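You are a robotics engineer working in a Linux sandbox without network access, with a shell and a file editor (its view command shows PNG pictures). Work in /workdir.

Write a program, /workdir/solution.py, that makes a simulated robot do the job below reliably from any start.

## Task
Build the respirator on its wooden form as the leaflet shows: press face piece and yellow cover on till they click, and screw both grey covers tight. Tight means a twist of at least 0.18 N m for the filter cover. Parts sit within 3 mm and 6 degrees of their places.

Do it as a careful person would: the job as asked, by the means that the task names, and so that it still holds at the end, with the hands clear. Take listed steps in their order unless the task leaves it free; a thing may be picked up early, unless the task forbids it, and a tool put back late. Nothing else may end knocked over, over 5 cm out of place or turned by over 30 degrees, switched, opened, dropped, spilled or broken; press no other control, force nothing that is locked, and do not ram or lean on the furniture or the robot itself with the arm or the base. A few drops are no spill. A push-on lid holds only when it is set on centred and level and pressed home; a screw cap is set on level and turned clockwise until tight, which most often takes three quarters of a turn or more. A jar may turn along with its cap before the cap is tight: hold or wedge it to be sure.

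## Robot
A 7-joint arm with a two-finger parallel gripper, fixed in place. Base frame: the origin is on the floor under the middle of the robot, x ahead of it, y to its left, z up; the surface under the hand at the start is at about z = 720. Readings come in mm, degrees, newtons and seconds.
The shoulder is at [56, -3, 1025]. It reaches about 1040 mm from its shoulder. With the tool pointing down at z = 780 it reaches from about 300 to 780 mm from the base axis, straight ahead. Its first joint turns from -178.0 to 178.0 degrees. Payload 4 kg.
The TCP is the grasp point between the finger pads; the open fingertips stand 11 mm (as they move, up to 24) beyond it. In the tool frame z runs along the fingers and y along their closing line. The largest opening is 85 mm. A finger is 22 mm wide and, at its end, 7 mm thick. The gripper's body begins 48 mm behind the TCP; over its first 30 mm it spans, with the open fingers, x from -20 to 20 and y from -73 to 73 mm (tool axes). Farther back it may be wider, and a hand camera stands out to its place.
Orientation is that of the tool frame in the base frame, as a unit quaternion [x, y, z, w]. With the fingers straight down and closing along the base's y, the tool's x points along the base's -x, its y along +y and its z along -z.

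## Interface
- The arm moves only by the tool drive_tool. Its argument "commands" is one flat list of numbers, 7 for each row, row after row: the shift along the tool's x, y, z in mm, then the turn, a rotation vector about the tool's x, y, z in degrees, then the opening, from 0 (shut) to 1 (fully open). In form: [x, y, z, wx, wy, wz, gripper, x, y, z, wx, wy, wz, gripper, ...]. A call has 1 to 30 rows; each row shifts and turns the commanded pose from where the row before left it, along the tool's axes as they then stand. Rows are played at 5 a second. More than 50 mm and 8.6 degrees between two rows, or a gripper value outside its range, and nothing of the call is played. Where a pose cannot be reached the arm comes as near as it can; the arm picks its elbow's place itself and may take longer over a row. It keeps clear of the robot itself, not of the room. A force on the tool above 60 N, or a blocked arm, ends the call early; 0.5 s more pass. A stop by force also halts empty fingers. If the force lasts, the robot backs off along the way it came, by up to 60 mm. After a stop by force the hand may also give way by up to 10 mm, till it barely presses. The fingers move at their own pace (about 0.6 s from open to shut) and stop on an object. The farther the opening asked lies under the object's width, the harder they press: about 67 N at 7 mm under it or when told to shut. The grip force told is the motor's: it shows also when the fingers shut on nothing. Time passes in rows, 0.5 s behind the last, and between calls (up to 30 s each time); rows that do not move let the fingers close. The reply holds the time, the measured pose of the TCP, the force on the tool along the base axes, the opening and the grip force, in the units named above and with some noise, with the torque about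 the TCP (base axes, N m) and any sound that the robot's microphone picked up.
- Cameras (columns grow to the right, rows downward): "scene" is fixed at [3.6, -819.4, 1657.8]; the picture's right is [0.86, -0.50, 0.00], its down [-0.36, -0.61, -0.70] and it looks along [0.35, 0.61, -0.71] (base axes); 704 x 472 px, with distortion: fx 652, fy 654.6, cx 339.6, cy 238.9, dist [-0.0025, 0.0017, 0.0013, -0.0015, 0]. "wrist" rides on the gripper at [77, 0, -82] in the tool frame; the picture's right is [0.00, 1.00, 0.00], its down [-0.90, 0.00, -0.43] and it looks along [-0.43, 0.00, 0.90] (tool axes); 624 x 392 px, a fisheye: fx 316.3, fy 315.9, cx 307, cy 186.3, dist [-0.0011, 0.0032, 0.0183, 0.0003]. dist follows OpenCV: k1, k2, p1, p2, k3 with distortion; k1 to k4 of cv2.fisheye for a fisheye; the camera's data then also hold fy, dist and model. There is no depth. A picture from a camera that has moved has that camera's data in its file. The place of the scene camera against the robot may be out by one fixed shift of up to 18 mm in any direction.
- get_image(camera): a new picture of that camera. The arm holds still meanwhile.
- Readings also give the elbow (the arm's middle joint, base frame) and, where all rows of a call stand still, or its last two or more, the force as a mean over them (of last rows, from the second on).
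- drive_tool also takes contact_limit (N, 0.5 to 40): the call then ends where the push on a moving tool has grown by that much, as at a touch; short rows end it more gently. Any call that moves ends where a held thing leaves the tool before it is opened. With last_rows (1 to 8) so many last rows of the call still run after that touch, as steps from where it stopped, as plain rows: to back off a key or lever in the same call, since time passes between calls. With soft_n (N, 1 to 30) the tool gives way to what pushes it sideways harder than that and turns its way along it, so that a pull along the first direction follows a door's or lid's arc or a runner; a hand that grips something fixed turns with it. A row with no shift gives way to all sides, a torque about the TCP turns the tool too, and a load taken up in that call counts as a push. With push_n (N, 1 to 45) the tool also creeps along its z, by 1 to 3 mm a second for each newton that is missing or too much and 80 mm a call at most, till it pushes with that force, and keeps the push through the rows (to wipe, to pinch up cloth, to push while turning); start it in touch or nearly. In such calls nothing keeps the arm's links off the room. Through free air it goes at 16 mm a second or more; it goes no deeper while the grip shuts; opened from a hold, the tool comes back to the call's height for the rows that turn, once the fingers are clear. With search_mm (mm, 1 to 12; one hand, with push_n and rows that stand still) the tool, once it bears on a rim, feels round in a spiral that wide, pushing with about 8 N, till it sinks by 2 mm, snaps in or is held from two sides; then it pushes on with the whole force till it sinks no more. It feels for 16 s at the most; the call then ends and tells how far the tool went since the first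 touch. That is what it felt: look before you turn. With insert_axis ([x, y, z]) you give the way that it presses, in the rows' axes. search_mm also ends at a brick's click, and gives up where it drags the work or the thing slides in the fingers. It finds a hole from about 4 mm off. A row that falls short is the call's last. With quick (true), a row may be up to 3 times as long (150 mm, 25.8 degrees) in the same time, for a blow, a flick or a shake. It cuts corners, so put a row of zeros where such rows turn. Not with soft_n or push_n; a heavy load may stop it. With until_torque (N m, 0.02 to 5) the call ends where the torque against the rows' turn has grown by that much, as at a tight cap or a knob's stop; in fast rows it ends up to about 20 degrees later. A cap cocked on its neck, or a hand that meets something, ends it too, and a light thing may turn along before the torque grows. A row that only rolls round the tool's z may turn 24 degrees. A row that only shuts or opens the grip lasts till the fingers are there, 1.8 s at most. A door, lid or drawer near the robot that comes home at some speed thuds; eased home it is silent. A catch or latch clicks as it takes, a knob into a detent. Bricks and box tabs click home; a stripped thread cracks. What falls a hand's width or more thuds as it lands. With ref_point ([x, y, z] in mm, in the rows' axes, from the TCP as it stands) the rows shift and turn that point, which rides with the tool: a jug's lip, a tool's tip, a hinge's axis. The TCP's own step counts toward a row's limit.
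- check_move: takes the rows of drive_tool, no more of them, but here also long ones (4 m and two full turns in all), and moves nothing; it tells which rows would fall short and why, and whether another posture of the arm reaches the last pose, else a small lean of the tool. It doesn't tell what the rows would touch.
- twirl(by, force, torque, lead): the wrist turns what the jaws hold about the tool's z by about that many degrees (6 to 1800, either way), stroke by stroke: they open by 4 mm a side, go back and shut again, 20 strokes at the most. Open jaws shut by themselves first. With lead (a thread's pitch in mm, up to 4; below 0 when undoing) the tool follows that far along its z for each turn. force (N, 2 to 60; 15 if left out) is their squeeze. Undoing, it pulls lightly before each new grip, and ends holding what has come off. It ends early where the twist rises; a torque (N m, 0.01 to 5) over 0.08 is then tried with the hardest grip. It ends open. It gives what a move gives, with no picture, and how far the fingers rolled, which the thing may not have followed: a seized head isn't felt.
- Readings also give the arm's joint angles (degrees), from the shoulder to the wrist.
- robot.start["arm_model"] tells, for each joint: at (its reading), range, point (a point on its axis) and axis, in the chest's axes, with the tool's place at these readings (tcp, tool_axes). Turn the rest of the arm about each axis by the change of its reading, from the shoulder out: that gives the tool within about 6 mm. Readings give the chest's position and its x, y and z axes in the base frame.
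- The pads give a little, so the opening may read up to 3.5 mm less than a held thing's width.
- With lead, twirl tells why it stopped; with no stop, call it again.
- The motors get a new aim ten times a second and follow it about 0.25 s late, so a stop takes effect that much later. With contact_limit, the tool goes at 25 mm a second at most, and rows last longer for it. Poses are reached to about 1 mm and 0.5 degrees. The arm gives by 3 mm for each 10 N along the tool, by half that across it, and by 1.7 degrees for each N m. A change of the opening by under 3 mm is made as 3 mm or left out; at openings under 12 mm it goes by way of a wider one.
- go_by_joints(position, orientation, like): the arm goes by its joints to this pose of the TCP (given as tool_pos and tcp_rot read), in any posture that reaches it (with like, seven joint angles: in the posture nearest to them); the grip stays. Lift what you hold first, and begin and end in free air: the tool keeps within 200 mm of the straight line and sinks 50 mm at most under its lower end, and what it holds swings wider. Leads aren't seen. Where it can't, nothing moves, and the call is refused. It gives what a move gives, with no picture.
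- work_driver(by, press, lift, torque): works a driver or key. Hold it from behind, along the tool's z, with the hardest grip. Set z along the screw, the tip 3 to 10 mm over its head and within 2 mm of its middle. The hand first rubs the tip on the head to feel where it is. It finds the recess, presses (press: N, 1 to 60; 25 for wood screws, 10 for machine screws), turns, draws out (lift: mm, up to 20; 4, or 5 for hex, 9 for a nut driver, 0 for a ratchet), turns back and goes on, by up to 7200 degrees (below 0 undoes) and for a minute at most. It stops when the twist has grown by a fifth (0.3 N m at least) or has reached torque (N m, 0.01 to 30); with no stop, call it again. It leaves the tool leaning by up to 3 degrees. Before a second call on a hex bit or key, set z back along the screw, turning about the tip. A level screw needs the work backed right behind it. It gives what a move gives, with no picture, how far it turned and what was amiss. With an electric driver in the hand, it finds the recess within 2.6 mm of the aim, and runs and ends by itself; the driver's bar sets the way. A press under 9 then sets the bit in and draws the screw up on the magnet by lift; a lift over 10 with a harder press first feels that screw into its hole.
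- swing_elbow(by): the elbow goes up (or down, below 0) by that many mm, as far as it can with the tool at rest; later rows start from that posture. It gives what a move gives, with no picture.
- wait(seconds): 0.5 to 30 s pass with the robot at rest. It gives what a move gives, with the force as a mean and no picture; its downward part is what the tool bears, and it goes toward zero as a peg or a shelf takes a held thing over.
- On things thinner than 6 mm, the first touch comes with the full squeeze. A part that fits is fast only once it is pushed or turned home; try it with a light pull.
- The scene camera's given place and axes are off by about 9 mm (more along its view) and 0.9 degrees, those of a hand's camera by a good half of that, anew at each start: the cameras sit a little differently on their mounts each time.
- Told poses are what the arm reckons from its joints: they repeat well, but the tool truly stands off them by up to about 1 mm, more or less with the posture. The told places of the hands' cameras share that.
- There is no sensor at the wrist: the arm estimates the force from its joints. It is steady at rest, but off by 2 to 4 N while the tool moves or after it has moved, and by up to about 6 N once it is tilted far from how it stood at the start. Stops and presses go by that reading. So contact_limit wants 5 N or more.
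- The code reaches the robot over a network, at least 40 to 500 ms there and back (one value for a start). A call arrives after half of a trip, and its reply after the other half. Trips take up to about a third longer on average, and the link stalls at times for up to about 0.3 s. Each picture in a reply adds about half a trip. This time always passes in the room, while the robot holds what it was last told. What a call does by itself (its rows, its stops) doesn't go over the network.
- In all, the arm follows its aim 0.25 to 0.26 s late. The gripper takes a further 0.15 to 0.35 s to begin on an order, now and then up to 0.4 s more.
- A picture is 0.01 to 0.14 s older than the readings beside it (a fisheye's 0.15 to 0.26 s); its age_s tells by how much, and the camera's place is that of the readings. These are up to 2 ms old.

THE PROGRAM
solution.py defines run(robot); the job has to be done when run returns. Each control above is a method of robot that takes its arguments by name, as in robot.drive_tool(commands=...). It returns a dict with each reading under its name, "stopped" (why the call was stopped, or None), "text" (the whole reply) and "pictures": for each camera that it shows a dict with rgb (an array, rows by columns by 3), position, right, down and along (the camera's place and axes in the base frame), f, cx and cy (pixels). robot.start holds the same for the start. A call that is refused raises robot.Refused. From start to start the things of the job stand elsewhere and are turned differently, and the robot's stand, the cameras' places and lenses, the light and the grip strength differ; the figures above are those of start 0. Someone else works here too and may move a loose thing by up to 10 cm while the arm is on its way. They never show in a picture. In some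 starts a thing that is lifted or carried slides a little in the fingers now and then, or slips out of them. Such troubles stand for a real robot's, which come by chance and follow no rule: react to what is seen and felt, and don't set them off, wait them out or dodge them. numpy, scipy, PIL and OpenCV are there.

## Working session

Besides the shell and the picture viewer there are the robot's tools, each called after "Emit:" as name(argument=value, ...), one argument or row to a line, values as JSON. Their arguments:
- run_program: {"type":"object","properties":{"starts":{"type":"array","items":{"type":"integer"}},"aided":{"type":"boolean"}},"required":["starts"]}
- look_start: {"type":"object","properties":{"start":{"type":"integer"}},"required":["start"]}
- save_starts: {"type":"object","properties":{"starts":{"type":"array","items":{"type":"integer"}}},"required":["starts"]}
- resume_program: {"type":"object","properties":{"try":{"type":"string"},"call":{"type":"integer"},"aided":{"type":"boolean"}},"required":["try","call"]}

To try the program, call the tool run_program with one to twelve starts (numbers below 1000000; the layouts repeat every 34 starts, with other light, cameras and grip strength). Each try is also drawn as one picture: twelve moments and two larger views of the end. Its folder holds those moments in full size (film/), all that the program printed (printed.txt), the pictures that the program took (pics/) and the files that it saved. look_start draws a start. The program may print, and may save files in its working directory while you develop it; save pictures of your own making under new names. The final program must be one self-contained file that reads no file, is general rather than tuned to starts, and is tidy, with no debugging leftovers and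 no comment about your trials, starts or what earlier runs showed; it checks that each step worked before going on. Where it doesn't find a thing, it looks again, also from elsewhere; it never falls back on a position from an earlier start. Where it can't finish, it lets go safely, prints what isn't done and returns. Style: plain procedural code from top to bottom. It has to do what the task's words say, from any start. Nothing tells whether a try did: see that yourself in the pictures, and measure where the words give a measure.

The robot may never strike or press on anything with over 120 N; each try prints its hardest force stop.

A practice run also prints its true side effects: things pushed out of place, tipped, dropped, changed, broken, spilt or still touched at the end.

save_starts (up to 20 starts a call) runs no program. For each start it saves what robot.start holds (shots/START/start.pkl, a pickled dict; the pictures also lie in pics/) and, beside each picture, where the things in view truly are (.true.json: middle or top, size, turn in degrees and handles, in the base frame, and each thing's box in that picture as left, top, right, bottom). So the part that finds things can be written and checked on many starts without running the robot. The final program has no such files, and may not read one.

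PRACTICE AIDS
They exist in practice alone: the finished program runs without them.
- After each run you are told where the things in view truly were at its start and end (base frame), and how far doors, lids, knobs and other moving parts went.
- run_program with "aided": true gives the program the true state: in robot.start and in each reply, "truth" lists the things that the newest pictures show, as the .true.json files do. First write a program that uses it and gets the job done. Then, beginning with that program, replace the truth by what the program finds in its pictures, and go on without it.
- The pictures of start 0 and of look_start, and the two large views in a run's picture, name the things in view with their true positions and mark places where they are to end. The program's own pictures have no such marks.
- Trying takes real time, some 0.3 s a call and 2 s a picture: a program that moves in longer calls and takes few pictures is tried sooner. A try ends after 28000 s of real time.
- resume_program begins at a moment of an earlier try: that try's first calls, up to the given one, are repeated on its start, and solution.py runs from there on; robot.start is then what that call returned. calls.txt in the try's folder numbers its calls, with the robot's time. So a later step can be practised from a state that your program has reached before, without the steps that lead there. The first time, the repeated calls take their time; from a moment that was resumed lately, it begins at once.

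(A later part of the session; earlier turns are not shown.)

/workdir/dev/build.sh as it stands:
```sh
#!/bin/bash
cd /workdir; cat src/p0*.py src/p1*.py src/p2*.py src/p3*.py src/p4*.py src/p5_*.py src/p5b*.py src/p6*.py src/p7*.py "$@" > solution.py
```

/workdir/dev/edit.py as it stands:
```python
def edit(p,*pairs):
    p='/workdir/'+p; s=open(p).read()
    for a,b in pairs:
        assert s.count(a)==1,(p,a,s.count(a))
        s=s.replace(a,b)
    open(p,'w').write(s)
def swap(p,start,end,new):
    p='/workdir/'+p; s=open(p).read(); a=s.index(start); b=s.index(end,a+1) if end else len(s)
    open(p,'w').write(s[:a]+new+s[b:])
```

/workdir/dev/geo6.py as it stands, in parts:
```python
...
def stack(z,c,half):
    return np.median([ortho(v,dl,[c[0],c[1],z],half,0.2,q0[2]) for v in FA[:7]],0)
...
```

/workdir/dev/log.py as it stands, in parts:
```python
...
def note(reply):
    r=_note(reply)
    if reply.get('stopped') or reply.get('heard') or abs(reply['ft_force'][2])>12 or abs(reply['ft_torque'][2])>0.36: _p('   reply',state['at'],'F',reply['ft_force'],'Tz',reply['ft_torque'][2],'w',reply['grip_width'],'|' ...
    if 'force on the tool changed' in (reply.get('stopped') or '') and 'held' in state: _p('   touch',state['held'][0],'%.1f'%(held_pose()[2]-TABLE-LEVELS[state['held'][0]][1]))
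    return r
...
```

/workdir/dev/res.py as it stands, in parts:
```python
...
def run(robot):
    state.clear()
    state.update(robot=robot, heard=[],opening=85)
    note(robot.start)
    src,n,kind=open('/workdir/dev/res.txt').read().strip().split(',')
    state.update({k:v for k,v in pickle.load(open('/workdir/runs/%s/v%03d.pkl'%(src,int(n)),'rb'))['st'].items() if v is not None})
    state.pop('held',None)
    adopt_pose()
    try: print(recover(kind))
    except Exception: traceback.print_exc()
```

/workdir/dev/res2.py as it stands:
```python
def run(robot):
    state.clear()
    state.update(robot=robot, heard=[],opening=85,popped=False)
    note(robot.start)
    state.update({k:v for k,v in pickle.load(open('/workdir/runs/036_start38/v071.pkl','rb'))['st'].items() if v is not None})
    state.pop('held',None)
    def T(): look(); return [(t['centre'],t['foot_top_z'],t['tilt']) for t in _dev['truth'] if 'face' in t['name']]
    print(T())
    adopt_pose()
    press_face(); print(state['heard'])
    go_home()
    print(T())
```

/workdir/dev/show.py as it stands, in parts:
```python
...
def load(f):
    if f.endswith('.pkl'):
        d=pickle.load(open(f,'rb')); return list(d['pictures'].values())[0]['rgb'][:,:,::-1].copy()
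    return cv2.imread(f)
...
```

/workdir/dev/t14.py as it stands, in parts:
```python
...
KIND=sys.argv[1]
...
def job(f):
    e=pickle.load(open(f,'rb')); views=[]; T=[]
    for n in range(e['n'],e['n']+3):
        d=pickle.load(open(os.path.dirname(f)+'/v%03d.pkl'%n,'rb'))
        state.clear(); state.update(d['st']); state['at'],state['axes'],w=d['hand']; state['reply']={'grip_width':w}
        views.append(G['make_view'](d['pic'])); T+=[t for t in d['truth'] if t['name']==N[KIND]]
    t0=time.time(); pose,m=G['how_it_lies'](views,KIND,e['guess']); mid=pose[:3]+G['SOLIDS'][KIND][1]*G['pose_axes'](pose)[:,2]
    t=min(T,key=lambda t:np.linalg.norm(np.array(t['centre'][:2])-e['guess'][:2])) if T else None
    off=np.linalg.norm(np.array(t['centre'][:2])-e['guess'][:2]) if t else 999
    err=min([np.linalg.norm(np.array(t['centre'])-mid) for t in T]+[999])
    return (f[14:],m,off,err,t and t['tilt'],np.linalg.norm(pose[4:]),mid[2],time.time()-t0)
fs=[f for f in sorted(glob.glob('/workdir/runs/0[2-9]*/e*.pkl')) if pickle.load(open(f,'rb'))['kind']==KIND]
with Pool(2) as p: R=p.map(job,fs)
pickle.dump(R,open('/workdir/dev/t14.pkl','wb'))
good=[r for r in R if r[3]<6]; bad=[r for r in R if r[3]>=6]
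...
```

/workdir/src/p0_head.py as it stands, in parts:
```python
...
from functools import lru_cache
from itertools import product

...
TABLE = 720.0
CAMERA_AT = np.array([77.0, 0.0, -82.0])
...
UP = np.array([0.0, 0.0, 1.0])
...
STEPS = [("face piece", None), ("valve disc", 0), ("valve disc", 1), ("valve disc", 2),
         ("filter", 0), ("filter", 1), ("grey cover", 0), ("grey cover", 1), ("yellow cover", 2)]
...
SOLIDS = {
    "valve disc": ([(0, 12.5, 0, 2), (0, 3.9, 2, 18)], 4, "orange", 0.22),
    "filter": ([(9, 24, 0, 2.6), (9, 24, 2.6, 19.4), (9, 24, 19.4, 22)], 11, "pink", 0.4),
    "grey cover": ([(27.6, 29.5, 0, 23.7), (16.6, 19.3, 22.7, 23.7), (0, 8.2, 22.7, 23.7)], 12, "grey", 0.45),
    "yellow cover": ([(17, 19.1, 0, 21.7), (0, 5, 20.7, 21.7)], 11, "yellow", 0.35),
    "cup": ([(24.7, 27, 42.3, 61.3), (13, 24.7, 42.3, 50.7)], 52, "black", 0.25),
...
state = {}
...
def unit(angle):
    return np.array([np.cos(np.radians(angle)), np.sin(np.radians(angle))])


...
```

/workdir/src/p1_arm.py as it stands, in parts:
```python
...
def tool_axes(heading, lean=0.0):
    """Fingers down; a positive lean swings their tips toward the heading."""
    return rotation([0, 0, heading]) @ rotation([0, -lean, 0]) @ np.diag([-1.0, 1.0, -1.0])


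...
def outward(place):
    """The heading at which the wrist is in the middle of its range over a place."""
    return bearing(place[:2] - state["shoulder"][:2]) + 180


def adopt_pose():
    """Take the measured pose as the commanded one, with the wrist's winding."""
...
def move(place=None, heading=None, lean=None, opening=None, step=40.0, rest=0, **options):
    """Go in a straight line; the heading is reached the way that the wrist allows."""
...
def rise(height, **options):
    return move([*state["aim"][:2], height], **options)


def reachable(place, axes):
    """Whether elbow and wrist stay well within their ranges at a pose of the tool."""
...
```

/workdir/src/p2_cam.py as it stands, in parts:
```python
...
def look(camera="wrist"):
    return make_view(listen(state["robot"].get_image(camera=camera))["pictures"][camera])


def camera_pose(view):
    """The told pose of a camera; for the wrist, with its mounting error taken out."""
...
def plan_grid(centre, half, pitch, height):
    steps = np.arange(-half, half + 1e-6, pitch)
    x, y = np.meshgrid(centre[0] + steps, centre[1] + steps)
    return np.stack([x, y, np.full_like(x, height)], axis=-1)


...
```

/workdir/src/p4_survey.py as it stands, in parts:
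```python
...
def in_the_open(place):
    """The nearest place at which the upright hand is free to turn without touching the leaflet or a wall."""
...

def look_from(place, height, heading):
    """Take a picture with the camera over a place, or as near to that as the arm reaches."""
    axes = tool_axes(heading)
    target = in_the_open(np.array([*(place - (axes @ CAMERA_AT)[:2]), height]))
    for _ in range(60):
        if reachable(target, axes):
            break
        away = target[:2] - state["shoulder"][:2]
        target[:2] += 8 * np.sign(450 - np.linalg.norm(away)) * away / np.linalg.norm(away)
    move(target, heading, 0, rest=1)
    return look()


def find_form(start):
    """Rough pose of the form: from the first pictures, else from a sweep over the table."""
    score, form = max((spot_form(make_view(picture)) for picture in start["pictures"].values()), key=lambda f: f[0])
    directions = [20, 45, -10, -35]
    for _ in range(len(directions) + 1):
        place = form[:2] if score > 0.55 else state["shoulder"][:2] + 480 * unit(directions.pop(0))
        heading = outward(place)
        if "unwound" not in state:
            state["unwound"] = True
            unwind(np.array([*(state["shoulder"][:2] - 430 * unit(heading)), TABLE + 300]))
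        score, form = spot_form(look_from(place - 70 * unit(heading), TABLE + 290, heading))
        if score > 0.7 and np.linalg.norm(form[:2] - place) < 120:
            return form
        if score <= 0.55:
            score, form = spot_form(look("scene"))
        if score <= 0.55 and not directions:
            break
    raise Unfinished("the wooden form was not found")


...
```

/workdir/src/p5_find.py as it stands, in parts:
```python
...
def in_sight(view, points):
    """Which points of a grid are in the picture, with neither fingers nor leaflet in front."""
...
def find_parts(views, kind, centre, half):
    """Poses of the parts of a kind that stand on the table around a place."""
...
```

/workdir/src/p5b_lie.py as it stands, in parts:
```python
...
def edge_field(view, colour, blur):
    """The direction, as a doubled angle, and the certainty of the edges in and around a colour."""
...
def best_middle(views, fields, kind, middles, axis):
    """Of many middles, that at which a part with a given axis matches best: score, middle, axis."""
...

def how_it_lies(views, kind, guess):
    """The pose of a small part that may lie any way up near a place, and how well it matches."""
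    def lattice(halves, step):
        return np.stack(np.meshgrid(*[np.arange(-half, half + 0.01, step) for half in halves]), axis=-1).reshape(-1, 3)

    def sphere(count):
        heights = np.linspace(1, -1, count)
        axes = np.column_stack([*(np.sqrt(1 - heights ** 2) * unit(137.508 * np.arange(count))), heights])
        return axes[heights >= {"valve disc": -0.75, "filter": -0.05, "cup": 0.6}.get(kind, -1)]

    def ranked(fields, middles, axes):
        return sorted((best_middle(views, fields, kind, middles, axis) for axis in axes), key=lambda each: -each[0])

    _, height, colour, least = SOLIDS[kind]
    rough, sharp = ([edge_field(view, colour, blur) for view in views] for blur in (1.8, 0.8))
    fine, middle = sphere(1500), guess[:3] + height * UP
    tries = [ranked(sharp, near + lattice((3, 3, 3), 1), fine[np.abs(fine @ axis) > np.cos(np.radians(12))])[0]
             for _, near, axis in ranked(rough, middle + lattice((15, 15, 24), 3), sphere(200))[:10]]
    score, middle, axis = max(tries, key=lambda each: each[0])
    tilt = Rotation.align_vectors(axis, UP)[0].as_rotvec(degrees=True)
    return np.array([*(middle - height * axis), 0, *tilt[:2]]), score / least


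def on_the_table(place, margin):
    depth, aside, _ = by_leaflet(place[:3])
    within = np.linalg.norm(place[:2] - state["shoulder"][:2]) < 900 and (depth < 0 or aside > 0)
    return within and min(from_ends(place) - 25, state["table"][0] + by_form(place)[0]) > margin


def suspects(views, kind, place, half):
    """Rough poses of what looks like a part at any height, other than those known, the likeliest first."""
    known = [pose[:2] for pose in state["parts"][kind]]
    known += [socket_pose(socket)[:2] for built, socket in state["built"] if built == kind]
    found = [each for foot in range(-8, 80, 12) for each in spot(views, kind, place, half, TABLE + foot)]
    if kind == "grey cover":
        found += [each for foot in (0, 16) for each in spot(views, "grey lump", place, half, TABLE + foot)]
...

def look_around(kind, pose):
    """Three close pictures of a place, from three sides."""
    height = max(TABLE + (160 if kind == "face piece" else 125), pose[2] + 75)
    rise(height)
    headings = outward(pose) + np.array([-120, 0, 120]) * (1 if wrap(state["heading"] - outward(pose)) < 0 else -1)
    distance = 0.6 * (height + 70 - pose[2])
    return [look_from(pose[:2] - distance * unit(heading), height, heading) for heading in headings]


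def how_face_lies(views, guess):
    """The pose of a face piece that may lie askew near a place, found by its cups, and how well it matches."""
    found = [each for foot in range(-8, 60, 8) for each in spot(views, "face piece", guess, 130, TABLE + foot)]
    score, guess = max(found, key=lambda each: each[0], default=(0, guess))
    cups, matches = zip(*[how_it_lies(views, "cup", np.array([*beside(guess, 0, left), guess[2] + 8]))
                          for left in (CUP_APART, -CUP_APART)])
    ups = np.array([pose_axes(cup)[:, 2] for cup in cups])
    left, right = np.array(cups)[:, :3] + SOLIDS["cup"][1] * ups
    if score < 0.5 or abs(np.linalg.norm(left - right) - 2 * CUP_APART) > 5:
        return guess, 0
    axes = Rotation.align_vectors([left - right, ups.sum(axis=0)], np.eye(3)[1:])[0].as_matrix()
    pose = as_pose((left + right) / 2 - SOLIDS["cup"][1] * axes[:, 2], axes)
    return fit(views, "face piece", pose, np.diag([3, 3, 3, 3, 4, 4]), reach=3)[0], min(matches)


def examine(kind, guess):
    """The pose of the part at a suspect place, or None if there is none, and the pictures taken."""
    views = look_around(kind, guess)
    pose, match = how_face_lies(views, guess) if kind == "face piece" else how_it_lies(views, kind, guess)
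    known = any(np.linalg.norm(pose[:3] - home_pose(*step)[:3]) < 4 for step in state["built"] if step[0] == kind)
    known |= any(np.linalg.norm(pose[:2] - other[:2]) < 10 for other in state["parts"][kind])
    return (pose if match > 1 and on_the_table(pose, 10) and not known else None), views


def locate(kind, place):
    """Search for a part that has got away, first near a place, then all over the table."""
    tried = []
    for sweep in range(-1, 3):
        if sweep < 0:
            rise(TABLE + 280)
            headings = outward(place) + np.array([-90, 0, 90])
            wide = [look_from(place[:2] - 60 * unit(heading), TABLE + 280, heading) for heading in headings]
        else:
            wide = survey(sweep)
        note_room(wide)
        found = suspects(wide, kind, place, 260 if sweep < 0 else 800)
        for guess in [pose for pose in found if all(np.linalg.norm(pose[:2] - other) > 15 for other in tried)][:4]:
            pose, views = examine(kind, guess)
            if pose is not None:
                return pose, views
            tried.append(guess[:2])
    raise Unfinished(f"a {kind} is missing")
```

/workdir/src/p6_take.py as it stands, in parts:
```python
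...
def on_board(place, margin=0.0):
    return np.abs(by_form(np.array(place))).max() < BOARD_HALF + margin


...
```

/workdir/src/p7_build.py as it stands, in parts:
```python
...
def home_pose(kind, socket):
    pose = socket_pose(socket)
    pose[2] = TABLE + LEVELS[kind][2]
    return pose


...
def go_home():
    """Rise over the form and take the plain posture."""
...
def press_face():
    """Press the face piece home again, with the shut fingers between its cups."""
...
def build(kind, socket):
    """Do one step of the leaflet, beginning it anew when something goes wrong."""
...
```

View /workdir/dev/t.png

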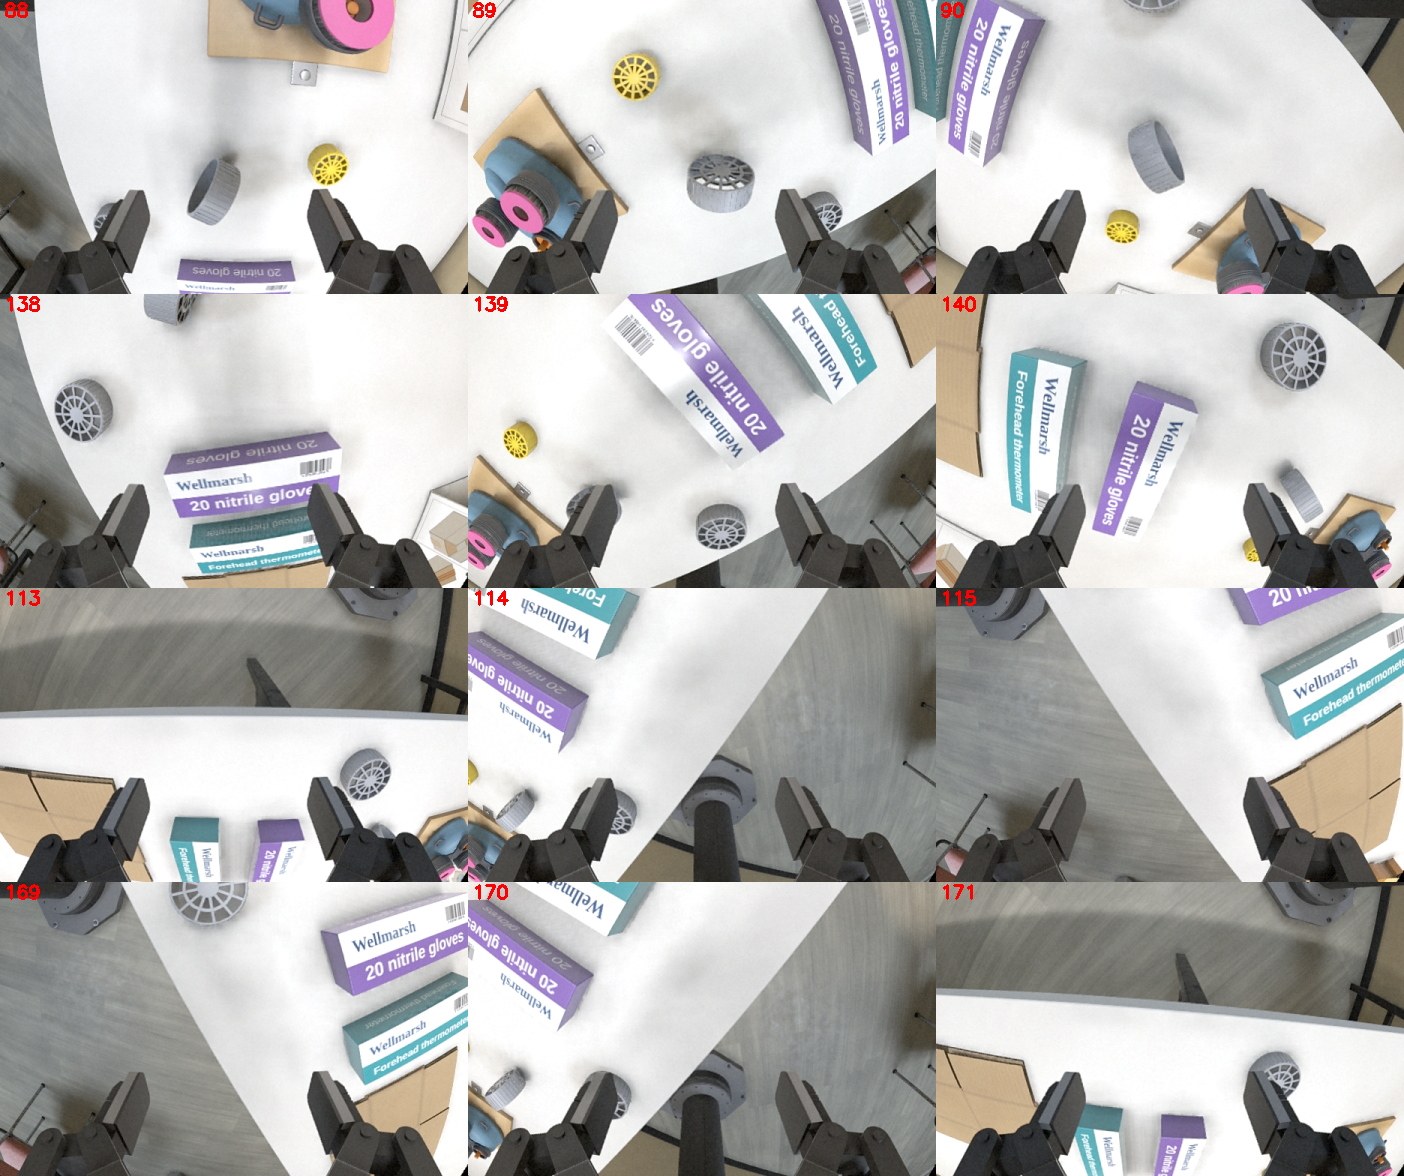

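```bash
cd /workdir; cp -r src src_v37; python3 - <<'E'
import sys; sys.path.insert(0,'dev')
from edit import *
swap('src/p5b_lie.py','def how_it_lies','def on_the_table','''def lattice(halves, step):
    return np.stack(np.meshgrid(*[np.arange(-half, half + 0.01, step) for half in halves]), axis=-1).reshape(-1, 3)


def middles_near(kind, guess, axis):
    """Where the middle of a part with a given axis may be: off the form, it has to rest on the table."""
    tubes, height = SOLIDS[kind][:2]
    half = 3 * round(3 + tubes[0][1] / 4.5)
    if kind == "cup" or on_board(guess, 30):
        return guess[:3] + height * UP + lattice((half - 3, half - 3, 24), 3)
    resting = max(outer * np.hypot(*axis[:2]) + (height - end) * axis[2] for _, outer, *ends in tubes for end in ends)
    return np.array([*guess[:2], TABLE + resting + 6]) + lattice((half, half, 6), 3)


def how_it_lies(views, kind, guess):
    """The pose of a small part that may lie any way up near a place, and how well it matches."""
    def sphere(count):
        heights = np.linspace(1, -1, count)
        axes = np.column_stack([*(np.sqrt(1 - heights ** 2) * unit(137.508 * np.arange(count))), heights])
        return axes[heights >= {"valve disc": -0.75, "filter": -0.05, "cup": 0.6}.get(kind, -1)]

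    _, height, colour, least = SOLIDS[kind]
    rough, sharp = ([edge_field(view, colour, blur) for view in views] for blur in (1.8, 0.8))
    found = [best_middle(views, rough, kind, middles_near(kind, guess, axis), axis) for axis in sphere(200)]
    found = [best_middle(views, sharp, kind, middle + lattice((3, 3, 3), 1), other)
             for _, middle, axis in sorted(found, key=lambda each: -each[0])[:10]
             for other in sphere(1500) if abs(other @ axis) > np.cos(np.radians(12))]
    score, middle, axis = max(found, key=lambda each: each[0])
    tilt = Rotation.align_vectors(axis, UP)[0].as_rotvec(degrees=True)
    return np.array([*(middle - height * axis), 0, *tilt[:2]]), score / least


''')
edit('dev/t14.py',("return (f[14:],m,off,err,t and t['tilt'],np.linalg.norm(pose[4:]),mid[2],time.time()-t0)","return (f[14:],m,off,err,t and t['tilt'],np.linalg.norm(pose[4:]),mid[2],time.time()-t0,pose)"),("'/workdir/dev/t14.pkl'","'/workdir/dev/t14_%s.pkl'%KIND[:4]"))
E
time python3 dev/t14.py "grey cover"
```

```text
time 6.6 42 34
GOOD 1.23(t90) 1.28(t90) 1.32(t90) 1.33(t90) 1.36(t35) 1.37(t90) 1.38(t90) 1.39(t90) 1.42(t90) 1.42(t90) 1.42(t90) 1.44(t180) 1.46(t0) 1.46(t180) 1.47(t180) 1.47(t180) 1.48(t180) 1.48(t180) 1.48(t180) 1.49(t180) 1.49(t180) 1.49(t0) 1.50(t0) 1.50(t180) 1.50(t180) 1.51(t180) 1.53(t0) 1.53(t180) 1.53(t0) 1.53(t180) 1.54(t0) 1.55(t0) 1.56(t0) 1.57(t0) 1.57(t0) 1.57(t170) 1.58(t0) 1.59(t0) 1.59(t0) 1.60(t0) 1.61(t0) 1.69(t0)
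MISSED 
FALSE 1.42(t180,z732) 1.08(t101,z761) 1.08(t77,z748) 1.07(t111,z760) 1.06(t93,z749) 0.98(t111,z761) 0.90(t109,z735) 0.89(t107,z758) 0.88(t86,z749) 0.86(t107,z759) 0.85(t66,z748) 0.84(t63,z751) 0.80(t107,z760) 0.77(t72,z721)
real	4m16.757s
user	8m18.931s
sys	0m3.064s
```

```bash
cd /workdir; python3 - <<'E'
import pickle
R=pickle.load(open('/workdir/dev/t14_grey.pkl','rb'))
for r in sorted(R,key=lambda r:-r[1]):
    if r[3]>=6 and r[1]>0.95: print(r[0],'m %.2f off %.0f err %.0f'%r[1:4],r[4],'tilt %.0f z %.0f'%r[5:7],r[8].round())
E
sed -i 's/(0, 8.2, 22.7, 23.7)\], 12, "grey", 0.45)/(0, 8.2, 22.7, 23.7)], 12, "grey", 0.515)/' src/p0_head.py; grep -n '"grey", 0' src/p0_head.py; for k in "filter" "yellow cover" "valve disc"; do echo $k; timeout 500 python3 dev/t14.py "$k"; done
```

```text
024_start17/e127.pkl m 1.42 off 999 err 999 None tilt 180 z 733 [395. 507. 745.   0.   0. 180.]
024_start17/e121.pkl m 1.08 off 999 err 999 None tilt 101 z 761 [322. 250. 764.   0.  71. -72.]
024_start17/e109.pkl m 1.08 off 281 err 320 180 tilt 78 z 749 [249. 262. 746.   0. -55.  55.]
036_start35/e113.pkl m 1.07 off 231 err 259 0 tilt 111 z 761 [ 754. -212.  765.    0.  -83.   74.]
036_start35/e138.pkl m 1.06 off 221 err 219 90 tilt 93 z 750 [855.  33. 750.   0. -67. -64.]
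036_start35/e126.pkl m 0.98 off 176 err 162 0 tilt 111 z 762 [ 681. -139.  766.    0.  -83.   74.]
63:    "grey cover": ([(27.6, 29.5, 0, 23.7), (16.6, 19.3, 22.7, 23.7), (0, 8.2, 22.7, 23.7)], 12, "grey", 0.515),
filter
time 2.2 13 0
GOOD 1.34(t15) 1.42(t0) 1.42(t14) 1.43(t0) 1.44(t5) 1.51(t0) 1.53(t0) 1.57(t0) 1.57(t0) 1.59(t0) 1.60(t0) 1.60(t0) 1.61(t0)
MISSED 
FALSE 
yellow cover
time 2.0 22 1
GOOD 1.13(t0) 1.15(t0) 1.17(t0) 1.20(t90) 1.22(t90) 1.22(t90) 1.22(t90) 1.23(t90) 1.23(t90) 1.23(t90) 1.24(t90) 1.25(t90) 1.25(t90) 1.28(t90) 1.32(t180) 1.34(t180) 1.38(t90) 1.40(t180) 1.41(t180) 1.42(t90) 1.44(t180) 1.45(t90)
MISSED 
FALSE 1.41(t180,z732)
valve disc
time 1.5 73 22
GOOD 0.45(t0) 1.32(t106) 1.39(t106) 1.42(t106) 1.43(t106) 1.43(t106) 1.44(t106) 1.46(t118) 1.46(t106) 1.46(t118) 1.46(t118) 1.48(t118) 1.49(t118) 1.49(t118) 1.49(t118) 1.49(t118) 1.50(t118) 1.51(t118) 1.51(t118) 1.52(t118) 1.52(t132) 1.53(t118) 1.54(t118) 1.55(t119) 1.57(t132) 1.57(t132) 1.57(t118) 1.57(t118) 1.58(t118) 1.58(t118) 1.60(t132) 1.61(t118) 1.61(t118) 1.62(t118) 1.62(t118) 1.62(t0) 1.63(t118) 1.65(t132) 1.68(t132) 1.70(t118) 1.72(t33) 1.73(t0) 1.74(t0) 1.76(t0) 1.77(t118) 1.78(t0) 1.79(t0) 1.82(t0) 1.83(t0) 1.83(t0) 1.83(t0) 1.84(t21) 1.84(t0) 1.85(t0) 1.85(t0) 1.85(t0) 1.87(t0) 1.88(t0) 1.89(t0) 1.89(t0) 1.89(t0) 1.89(t0) 1.90(t0) 1.90(t0) 1.91(t0) 1.92(t0) 1.93(t0) 1.93(t0) 1.94(t0) 1.94(t0) 1.95(t0) 1.96(t0) 1.98(t9)
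MISSED 1.72(off5,t118) 1.70(off5,t132) 1.67(off6,t132) 1.66(off4,t132) 1.65(off6,t132) 1.65(off3,t132) 1.62(off6,t118) 1.62(off4,t118) 1.58(off5,t118) 1.51(off5,t132) 1.46(off3,t132) 1.45(off9,t106) 1.42(off2,t106) 1.39(off2,t106) 1.39(off3,t106) 1.37(off2,t105) 0.87(off22,t0) 0.86(off25,t0) 0.79(off23,t0) 0.54(off28,t0) 0.50(off23,t0)
FALSE 
```

```bash
cd /workdir; python3 - <<'E'
import sys; sys.path.insert(0,'dev')
from edit import *
edit('src/p0_head.py',("from itertools import product","from itertools import combinations, product"))
swap('src/p4_survey.py','def look_from','def find_form','''def viewpoint(place, height, heading):
    """Where the hand stands to have its camera over a place, or as near to that as the arm reaches."""
    axes = tool_axes(heading)
    target = in_the_open(np.array([*(place - (axes @ CAMERA_AT)[:2]), height]))
    for _ in range(60):
        if reachable(target, axes):
            break
        away = target[:2] - state["shoulder"][:2]
        target[:2] += 8 * np.sign(450 - np.linalg.norm(away)) * away / np.linalg.norm(away)
    return target


def look_from(place, height, heading):
    move(viewpoint(place, height, heading), heading, 0, rest=1)
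    return look()


''')
swap('src/p5b_lie.py','def look_around','def how_face_lies','''def look_around(kind, pose):
    """Three close pictures of a place, from sides that show it well and lie far apart."""
    def worth(chosen):
        turns, shown, sights = (np.array(each) for each in zip(*chosen))
        distances = np.linalg.norm(sights, axis=1, keepdims=True)
        spread = np.linalg.norm(sights / distances - np.roll(sights / distances, 1, axis=0), axis=1)
        return np.prod(shown + 0.05) * np.sqrt(spread + 0.05).sum() / distances.sum() / (1 + np.abs(turns).max() / 2000)

    height = max(TABLE + (160 if kind == "face piece" else 125), pose[2] + 75)
    rise(height)
    now, stands, distance = look(), [], 0.6 * (height + 70 - pose[2])
    patch = plan_grid(pose, 60 if kind == "face piece" else 30, 10, pose[2] + 10)
    for turn in range(-165, 166, 15):
        heading = outward(pose) + turn
        hand = viewpoint(pose[:2] - distance * unit(heading), height, heading), tool_axes(heading), now["hand"][2]
        view = {**now, "hand": hand, "told_axes": hand[1] @ now["hand"][1].T @ now["told_axes"]}
        stands.append((turn, in_sight(view, patch).mean(), camera_pose(view)[0] - pose[:3]))
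    headings = [outward(pose) + turn for turn, _, _ in max(combinations(stands, 3), key=worth)]
    return [look_from(pose[:2] - distance * unit(heading), height, heading)
            for heading in headings[::1 if state["heading"] < outward(state["aim"]) else -1]]


''')
edit('src/p5b_lie.py',('''            tried.append(guess[:2])
''','''            tried.append(guess[:2])
        for pose in find_parts(wide, kind, place, 260 if sweep < 0 else 800):
            if is_stray(kind, pose) and not on_board(pose, 20):
                return pose, wide
'''),
('''    known = any(np.linalg.norm(pose[:3] - home_pose(*step)[:3]) < 4 for step in state["built"] if step[0] == kind)
    known |= any(np.linalg.norm(pose[:2] - other[:2]) < 10 for other in state["parts"][kind])
    return (pose if match > 1 and on_the_table(pose, 10) and not known else None), views
''','''    return (pose if match > 1 and is_stray(kind, pose) else None), views
'''),
('''def examine(kind, guess):''','''def is_stray(kind, pose):
    """Whether a part that is seen lies on the table and is none of those known."""
    built = any(np.linalg.norm(pose[:3] - home_pose(*step)[:3]) < 4 for step in state["built"] if step[0] == kind)
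    loose = any(np.linalg.norm(pose[:2] - other[:2]) < 10 for other in state["parts"][kind])
    return on_the_table(pose, 10) and not built and not loose


def examine(kind, guess):'''))
edit('dev/res.py',("heard=[],opening=85)","heard=[],opening=85,popped=False)"))
E
grep -n "valve\|EXAM\|RAISES" runs/036_start36/log.txt | sed -n 1,200p | cut -c1-220 | tail -42; grep -n "" runs/036_start36/calls.txt | awk 'NR>150 && NR<200' | cut -c1-140
```

```text
44: 152.4 plan_grip [valve disc,[498.6 535.4 720. 0. 0. 0. ],arr] -> [250.68,0]
45: 155.5    found valve disc [23] [498.5 535.3   0. ] truth [[498.0, 536.0], [507.0, 428.0]]
46: 155.5 plan_grip [valve disc,[498.5 535.3 720. 0. 0. 0. ],arr] -> [250.68,0]
47: 158.3    found valve disc [24] [451.9 585.4   0. ] truth [[441.0, 598.0], [507.0, 428.0]]
48: 159.8 plan_grip [valve disc,[451.9 585.4 720. 0. 0. 0. ],arr] -> [256.20,0]
49: 163.3    found valve disc [25] [441.4 597.2   0. ] truth [[441.0, 598.0], [487.0, 715.0]]
50: 164.8 plan_grip [valve disc,[441.4 597.2 720. 0. 0. 0. ],arr] -> [237.44,-6]
51: 166.6    found valve disc [26] [441.7 597.3   0. ] truth [[441.0, 598.0], [487.0, 715.0]]
52: 166.6 plan_grip [valve disc,[441.7 597.3 720. 0. 0. 0. ],arr] -> [237.42,-6]
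53: 169.5    found valve disc [27] [441.7 597.    0. ] truth [[441.0, 598.0], [487.0, 715.0]]
54: 169.5 approach [valve disc,[498.6 535.4 720. 0. 0. 0. ]] -> [441.7 597. 720. 0. 0. 0. ]
55: 175.2 grip [valve disc,[441.7 597. 720. 0. 0. 0. ],[440.4 594.8 753.5],237.42,0,7] -> None
56: 175.2    width valve disc 6.4 50.1
59: 185.1    touch valve disc -59.4
61: 188.1 plan_grip [valve disc,[367.6 460. 720. -1. 0. 0. ],arr] -> [236.23,0]
62: 189.3    found valve disc [28] [368.2 459.7   0. ] truth [[368.0, 461.0], [507.0, 428.0]]
63: 189.3 plan_grip [valve disc,[368.2 459.7 720. 0. 0. 0. ],arr] -> [236.16,0]
64: 192.0    found valve disc [29] [368.2 459.4   0. ] truth [[368.0, 461.0], [507.0, 428.0]]
65: 192.0 approach [valve disc,[367.6 460. 720. -1. 0. 0. ]] -> [368.2 459.4 720. 0. 0. 0. ]
66: 197.8 grip [valve disc,[368.2 459.4 720. 0. 0. 0. ],[368.2 459.4 753.7],236.16,0,7] -> None
67: 197.8    width valve disc 6.4 49.8
69: 204.3    fit squeezed valve view [30] d [ 0.6 -0.6 -0.   0.   0.   0. ] q 0.86
72: 209.2 lower [valve disc,1] -> True
73: 217.1    fit seated valve view [31, 32] d [ 0.   0.4  1.1  0.  -0.2  1.5] q 0.86
74: 217.1 inspect [valve disc,1] -> [[570.2 365.8 780.4 45. -0.2 1.5],True]
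76: 217.1 build [valve disc,1] -> None
77: 220.8 plan_grip [valve disc,[487.1 714.2 720. 0. 0. 0. ],arr] -> [199.12,-36]
78: 226.5    found valve disc [33] [487.9 713.5   0. ] truth [[487.0, 715.0]]
79: 226.5 plan_grip [valve disc,[487.9 713.5 720. 0. 0. 0. ],arr] -> [199.05,-36]
80: 231.6    found valve disc [34] [487.9 713.4   0. ] truth [[487.0, 715.0]]
81: 231.6 approach [valve disc,[487.1 714.2 720. 0. 0. 0. ]] -> [487.9 713.4 720. 0. 0. 0. ]
82: 237.6 grip [valve disc,[487.9 713.4 720. 0. 0. 0. ],[474.5 708.8 750.5],199.05,0,7] -> None
83: 237.6    width valve disc 6.4 50.4
86: 239.3 set_down [-35.80] RAISES Setback('the held thing left the tool')
87: 258.4 suspects [[{},{},{}],valve disc,[474.8 708.5 808.1],260] -> [[492.3 718.5 712. 0. 0. 0. ]]
88: 270.9 how_it_lies [[{},{},{}],valve disc,[492.3 718.5 712. 0. 0. 0. ]] -> [[488.3 716.8 721. 0. 4.2 0.4],0.45]
89: 270.9 EXAMINE valve disc 38 guess [492.3 718.5 712. ] got None truth ([488.0, 717.0, 729.0], 0)
90: 297.4 suspects [[{},{},{},{},{},{},{}],valve disc,[474.8 708.5 808.1],800] -> [[492.3 718.5 712. 0. 0. 0. ]]
91: 324.1 suspects [[{},{},{},{},{},{},{}],valve disc,[474.8 708.5 808.1],800] -> [[484.8 716. 724. 0. 0. 0. ]]
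92: 351.3 suspects [[{},{},{},{},{},{},{}],valve disc,[474.8 708.5 808.1],800] -> [[484.8 716. 724. 0. 0. 0. ]]
93: 351.3 recover [valve disc] RAISES Unfinished('a valve disc is missing')
94: 351.3 build [valve disc,2] RAISES Unfinished('a valve disc is missing')
151:151 242.3 s drive_tool
152:152 243.2 s drive_tool
153:153 245.1 s drive_tool
154:154 246.6 s drive_tool
155:155 248.8 s drive_tool
156:156 251.1 s drive_tool
157:157 251.4 s get_image
158:158 254.8 s drive_tool
159:159 255.0 s get_image
160:160 258.4 s drive_tool
161:161 258.7 s get_image
162:162 260.7 s drive_tool
163:163 262.4 s drive_tool
164:164 262.6 s get_image
165:165 266.7 s drive_tool
166:166 266.9 s get_image
167:167 270.9 s drive_tool
168:168 271.1 s get_image
169:169 276.0 s drive_tool
170:170 280.2 s drive_tool
171:171 280.4 s get_image
172:172 281.9 s drive_tool
173:173 282.1 s get_image
174:174 283.8 s drive_tool
175:175 284.1 s get_image
176:176 289.8 s drive_tool
177:177 290.0 s get_image
178:178 291.6 s drive_tool
179:179 291.9 s get_image
180:180 293.6 s drive_tool
181:181 293.8 s get_image
182:182 297.4 s drive_tool
183:183 297.6 s get_image
184:184 302.4 s drive_tool
185:185 305.9 s drive_tool
186:186 306.2 s get_image
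187:187 308.0 s drive_tool
188:188 308.3 s get_image
189:189 310.1 s drive_tool
190:190 310.4 s get_image
191:191 316.1 s drive_tool
192:192 316.3 s get_image
193:193 318.1 s drive_tool
194:194 318.4 s get_image
195:195 320.3 s drive_tool
196:196 320.6 s get_image
197:197 324.1 s drive_tool
198:198 324.3 s get_image
199:199 329.1 s drive_tool
```

```bash
cd /workdir; cat > dev/res.py <<'E'

def run(robot):
    state.clear()
    state.update(robot=robot, heard=[],opening=85,popped=False)
    note(robot.start)
    src,n,steps=open('/workdir/dev/res.txt').read().strip().split(',')
    state.update({k:v for k,v in pickle.load(open('/workdir/runs/%s/v%03d.pkl'%(src,int(n)),'rb'))['st'].items() if v is not None})
    state.pop('held',None)
    adopt_pose()
    try:
        for kind,socket in STEPS[len(state['built']):][:int(steps)]:
            build(kind,socket)
            if state['popped']: press_face()
        go_home(); print('done')
    except Exception: traceback.print_exc()
E
echo "036_start36,35,9" > dev/res.txt; dev/build.sh dev/log.py dev/res.py; python3 dev/lint.py; awk 'length>120 {print FILENAME": "FNR}' src/*.py
```

```text
unused top []
```

Emit:
resume_program(
  try="036_start36",
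  call=154,
  aided=true,
)

```text
start 36: the program ran to its end; ended at 821 s after 294 calls; force stops 0; side effects: none; picture: runs/038_start36/film.png
truly, at the start (base frame, mm): valve disc middle [498.0, 536.0, 729.0], turned -130.0 degrees; valve disc middle [487.0, 715.0, 729.0], turned -132.0 degrees; valve disc middle [432.0, 496.0, 729.0], turned -38.0 degrees; pleated filter middle [387.0, 358.0, 731.0], turned -168.0 degrees; pleated filter middle [714.0, 177.0, 731.0], turned -20.0 degrees; respirator face piece middle [248.0, 534.0, 751.0], turned 51.0 degrees; filter cover middle [574.0, 245.0, 732.0], turned -96.0 degrees; filter cover middle [839.0, 311.0, 732.0], turned 108.0 degrees; outlet cover middle [649.0, 287.0, 731.0], turned -22.0 degrees
truly, at the end (base frame, mm): valve disc middle [501.0, 360.0, 788.0], turned -64.0 degrees; pleated filter middle [508.0, 429.0, 794.0], turned -170.0 degrees; pleated filter middle [570.0, 366.0, 794.0], turned 10.0 degrees; respirator face piece middle [537.0, 395.0, 764.0], turned -46.0 degrees; filter cover middle [508.0, 429.0, 796.0], turned -51.0 degrees; filter cover middle [570.0, 366.0, 796.0], turned 82.0 degrees; outlet cover middle [502.0, 361.0, 790.0], turned 37.0 degrees; respirator leaflet middle [682.0, 560.0, 853.0], turned -44.0 degrees; glove pack middle [771.0, 92.0, 739.0], turned 44.0 degrees
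truly, parts that move: brown carton left wall turns from 90 (shut) to 0 (open) degrees: 2 at the start, 2 to 2 on the way, 2 at the end; brown carton left top flap turns from 90 (shut) to 0 (open) degrees: 0 at the start, 0 to 0 on the way, 0 at the end; brown carton left bottom flap turns from 90 (shut) to 0 (open) degrees: 0 at the start, 0 to 0 on the way, 0 at the end; brown carton front top flap turns from 90 (shut) to 0 (open) degrees: 0 at the start, 0 to 0 on the way, 0 at the end
Beginning again with the valve disc: the valve disc slipped out of the fingers.
Beginning again with the grey cover: the grey cover slipped out of the fingers.
done
```

```bash
cd /workdir; grep -v "   fit\|plan_grip\|   found\|held truth" runs/038_start36/log.txt | cut -c1-210
```

```text
 262.4 suspects [[{},{},{}],valve disc,[402. 606.1 870.9],260] -> [[492. 718.6 712. 0. 0. 0. ],[522. 403.6 748. 0. 0. 0. ],[532. 378.6 712. 0. 0. 0. ]]
 273.8 how_it_lies [[{},{},{}],valve disc,[492. 718.6 712. 0. 0. 0. ]] -> [[489.4 716.7 721. 0. 1. -5.8],1.82]
 273.8 EXAMINE valve disc 4 guess [492.  718.6 712. ] got (array([488.5, 716.5, 730. ]), 'tilt 6') truth ([488.0, 717.0, 729.0], 0)
 273.8 recover [valve disc] -> [489.4 716.7 720. 0. 0. 0. ]
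 292.2 approach [valve disc,[489.4 716.7 720. 0. 0. 0. ]] -> [488.8 715.7 720. 0. 0. 0. ]
 297.8 grip [valve disc,[488.8 715.7 720. 0. 0. 0. ],[475.4 711. 750.5],199.08,0,7] -> None
 297.8    width valve disc 6.4 50.7
 297.8 free_spot [-36.01] -> [[377.6 555.3],240.24]
 306.1    reply [370.2 543.8 865.1] F [-2.9, 1.2, 0.9] Tz -0.37 w 6.4 |  | None []
 311.7    reply [370.2 543.5 750.2] F [-3.3, -0.5, 2.1] Tz -0.35 w 6.4 | in row 16: the force on the tool changed by as much as was asked | None []
 311.7    touch valve disc -59.5
 314.7 set_down [-36.01] -> [377.8 555.5 720. 41. 0. 0. ]
 319.9 approach [valve disc,[377.8 555.5 720. 41. 0. 0. ]] -> [377.3 555. 720. 0. 0. 0. ]
 325.9 grip [valve disc,[377.3 555. 720. 0. 0. 0. ],[377.3 555. 753.7],240.24,0,7] -> None
 325.9    width valve disc 6.4 50.1
 329.9    reply [431.7 503.5 842.9] F [-0.3, -1.4, -0.3] Tz -0.13 w 0.0 | in row 4: the held thing left the tool | None []
 348.7 suspects [[{},{},{}],valve disc,[431.6 503.3 842.7],260] -> [[429.1 498.3 712. 0. 0. 0. ],[584.1 343.3 748. 0. 0. 0. ],[516.6 403.3 724. 0. 0. 0. ],[596.6 320.8 712. 0. 0. 0. ]]
 361.6 how_it_lies [[{},{},{}],valve disc,[429.1 498.3 712. 0. 0. 0. ]] -> [[430.1 499.3 721. 0. 0. 0. ],1.89]
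 361.6 EXAMINE valve disc 15 guess [429.1 498.3 712. ] got (array([430.1, 499.3, 730. ]), 'tilt 0') truth ([430.0, 500.0, 729.0], 0)
 361.6 recover [valve disc] -> [430.1 499.3 720. 0. 0. 0. ]
 376.2 approach [valve disc,[430.1 499.3 720. 0. 0. 0. ]] -> [429.3 499.4 720. 0. 0. 0. ]
 382.1 grip [valve disc,[429.3 499.4 720. 0. 0. 0. ],[429.3 499.4 753.7],173.48,0,7] -> None
 382.1    width valve disc 6.4 50.2
 386.6 check_hold [{}] -> 0.99
 391.6    reply [500.9 359.4 812.5] F [-3.3, 0.3, 2.7] Tz -0.06 w 6.4 | in row 8: the force on the tool changed by as much as was asked | None []
 391.6    touch valve disc -0.3
 391.6 lower [valve disc,2] -> True
 399.0 inspect [valve disc,2] -> [[501.6 359.7 780.6 44.9 -0.3 0.8],True]
 399.0    placed truth [502.0, 360.0, 788.0] 0 [779.0, 797.0]
 399.0 build [valve disc,2] -> None
 408.1 approach [filter,[387.7 356.1 720. 0. 0. 0. ]] -> [387.3 357.8 720. 0. 0. 0. ]
 413.7 grip [filter,[387.3 357.8 720. 0. 0. 0. ],[387.3 357.8 754.9],227.52,44,47.30] -> None
 413.7    width filter 47.2 19.6
 417.8 check_hold [{}] -> 1.05
 423.0    reply [507.6 428.  817.2] F [-1.7, -1.3, 2.3] Tz -0.1 w 47.2 | in row 11: the force on the tool changed by as much as was asked | None []
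 423.0    touch filter -0.1
 423.0 lower [filter,0] -> True
 430.2 inspect [filter,0] -> [[507.9 427.5 783.4 44.8 -1.2 -0.6],True]
 430.2    placed truth [508.0, 429.0, 794.0] 0 [783.0, 805.0]
 430.2 build [filter,0] -> None
 440.2 approach [filter,[714.5 176.7 720. 0. 0. 0. ]] -> [713.8 175.7 720. 0. 0. 0. ]
 445.7 grip [filter,[713.8 175.7 720. 0. 0. 0. ],[713.8 175.7 754.9],195.05,44,47.30] -> None
 445.7    width filter 47.2 20.0
 452.3 check_hold [{}] -> 0.69
 457.5    reply [569.5 366.  817.6] F [-2.0, -0.3, 2.7] Tz -0.05 w 47.2 | in row 11: the force on the tool changed by as much as was asked | None []
 457.5    touch filter -0.1
 457.5 lower [filter,1] -> True
 464.7 inspect [filter,1] -> [[569.5 365.6 783.3 45. -0.2 0.6],True]
 464.7    placed truth [570.0, 366.0, 794.0] 0 [783.0, 805.0]
 464.7 build [filter,1] -> None
 477.1 approach [grey cover,[573.9 244.5 720. 0. 0. 0. ]] -> [573.6 243.9 720. 0. 0. 0. ]
 482.7 grip [grey cover,[573.6 243.9 720. 0. 0. 0. ],[573.6 243.9 744.9],265.40,0,59.30] -> None
 482.7    width grey cover 59.2 51.8
 485.0    reply [573.7 245.  846.9] F [-2.5, -0.7, 1.0] Tz -0.09 w 46.0 | in row 7: the held thing left the tool | thud []
 505.0 suspects [[{},{},{}],grey cover,[573.6 245.2 846.8],260] -> [[576.1 247.7 712. 0. 0. 0. ],[518.6 405.2 736. 0. 0. 0. ],[813.6 307.7 736. 0. 0. 0. ],[566.1 350.2 736. 0. 0. 0. ],[516.1 437.7 736. 0. 0. 0.
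 517.9 how_it_lies [[{},{},{}],grey cover,[576.1 247.7 712. 0. 0. 0. ]] -> [[575.1 246.7 721. 0. 0. 0. ],1.38]
 517.9 EXAMINE grey cover 39 guess [576.1 247.7 712. ] got (array([575.1, 246.7, 732. ]), 'tilt 0') truth ([575.0, 247.0, 732.0], 0)
 517.9 recover [grey cover] -> [575.1 246.7 720. 0. 0. 0. ]
 535.5 approach [grey cover,[575.1 246.7 720. 0. 0. 0. ]] -> [574.7 246.9 720. 0. 0. 0. ]
 541.3 grip [grey cover,[574.7 246.9 720. 0. 0. 0. ],[574.7 246.9 744.9],165.63,0,59.30] -> None
 541.3    width grey cover 59.2 51.7
 546.0 check_hold [{}] -> 0.99
 550.6 lower [grey cover,0] -> True
 622.2    reply [507.6 428.2 812.2] F [-2.1, -0.5, 0.8] Tz -0.24 w 73.6 | t at the wrist rose to the torque asked for | None ['fingers rolled: 720.0']
 622.2 twirl [900] -> 720.00
 629.9 screw [0] -> True
 633.8 inspect [grey cover,0] -> [[508.5 428.3 785.2 44.8 0.3 -0.7],True]
 633.8    placed truth [508.0, 429.0, 796.0] 0 [784.0, 808.0]
 633.8 build [grey cover,0] -> None
 641.9    reply [799.4 249.2 803.3] F [-3.2, 1.6, 1.2] Tz -0.48 w 76.4 |  | None []
 643.2    reply [814.3 264.7 802.1] F [-2.5, -1.0, 1.1] Tz -0.4 w 76.4 |  | None []
 644.7    reply [814.6 264.8 845.3] F [-1.7, 0.3, -0.3] Tz -0.51 w 76.4 |  | None []
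 645.9    reply [814.6 264.  844.5] F [-2.8, -0.8, 0.2] Tz -0.51 w 76.4 |  | None []
 648.1    reply [814.7 264.3 803.2] F [-1.0, 1.8, 0.0] Tz -0.43 w 76.4 |  | None []
 649.3 approach [grey cover,[839.5 311. 720. 0. 0. 0. ]] -> [839.5 310.1 720. 0. 0. 0. ]
 653.0    reply [834.2 300.1 745.1] F [-4.3, 0.4, 2.7] Tz -0.49 w 76.4 |  | None []
 655.4    reply [834.2 299.8 745.8] F [-3.7, 0.7, 1.8] Tz -0.45 w 58.8 |  | None []
 655.4 grip [grey cover,[839.5 310.1 720. 0. 0. 0. ],[834.2 300.3 746.3],241.70,0,59.30] -> None
 655.4    width grey cover 58.8 51.6
 655.4 free_spot [-36.11] -> [[612.6 125.3],192.78]
 657.8    reply [833.4 300.  864.2] F [-2.3, -0.7, -1.0] Tz -0.39 w 58.8 |  | None []
 658.9    reply [817.2 281.9 865. ] F [-2.3, -0.5, 3.3] Tz -0.43 w 58.8 |  | None []
 669.4    reply [601.4 123.2 745.5] F [-3.8, 0.1, 1.8] Tz -0.38 w 58.8 | in row 16: the force on the tool changed by as much as was asked | None []
 669.4    touch grey cover -71.0
 671.3    reply [601.4 122.  745.5] F [-3.2, 0.6, 0.4] Tz -0.4 w 76.8 |  | None []
 672.5 set_down [-36.11] -> [612.7 125.8 720. -49.1 0. 0. ]
 677.6 approach [grey cover,[612.7 125.8 720. -49.1 0. 0. ]] -> [613. 125.2 720. 0. 0. 0. ]
 683.4 grip [grey cover,[613. 125.2 720. 0. 0. 0. ],[613. 125.2 744.9],192.79,0,59.30] -> None
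 683.4    width grey cover 58.8 52.2
 690.0 check_hold [{}] -> 0.68
 694.9    reply [570.2 366.3 819.2] F [-0.8, -0.1, 0.2] Tz -0.16 w 58.8 | in row 11: the force on the tool changed by as much as was asked | None []
 694.9    touch grey cover 2.9
 700.2    reply [569.9 365.8 816. ] F [-1.5, 2.6, 1.3] Tz -0.19 w 58.8 | in row 11: the force on the tool changed by as much as was asked | None []
 700.2    touch grey cover -0.3
 700.2 lower [grey cover,1] -> True
 762.4    reply [569.6 365.3 811.3] F [-2.2, -0.3, 2.3] Tz -0.14 w 72.8 | t at the wrist rose to the torque asked for | None ['fingers rolled: 692.0']
 762.4 twirl [900] -> 692.00
 770.2 screw [1] -> True
 777.1 inspect [grey cover,1] -> [[569.8 365.4 785.1 45. 0.6 -0.1],True]
 777.1    placed truth [570.0, 366.0, 796.0] 0 [784.0, 808.0]
 777.1 build [grey cover,1] -> None
 788.2 approach [yellow cover,[648.7 286.9 720. 0. 0. 0. ]] -> [648.5 285.8 720. 0. 0. 0. ]
 794.0 grip [yellow cover,[648.5 285.8 720. 0. 0. 0. ],[648.5 285.8 749.8],165.88,0,37.90] -> None
 794.0    width yellow cover 38.0 51.3
 798.6 check_hold [{}] -> 0.73
 803.5 lower [yellow cover,2] -> True
 806.5    reply [501.1 360.1 809.1] F [-2.4, -4.8, 21.9] Tz -0.17 w 38.0 |  | snap []
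 809.8 press [] -> True
 817.2 inspect [yellow cover,2] -> [[502.1 360.6 779.9 44.9 0.8 -0.3],True]
 817.2    placed truth [502.0, 361.0, 790.0] 0 [779.0, 801.0]
 817.2 build [yellow cover,2] -> None
```

```bash
cd /workdir; dev/build.sh dev/log.py; cp -r src src_v38
```

```text
(no output)
```

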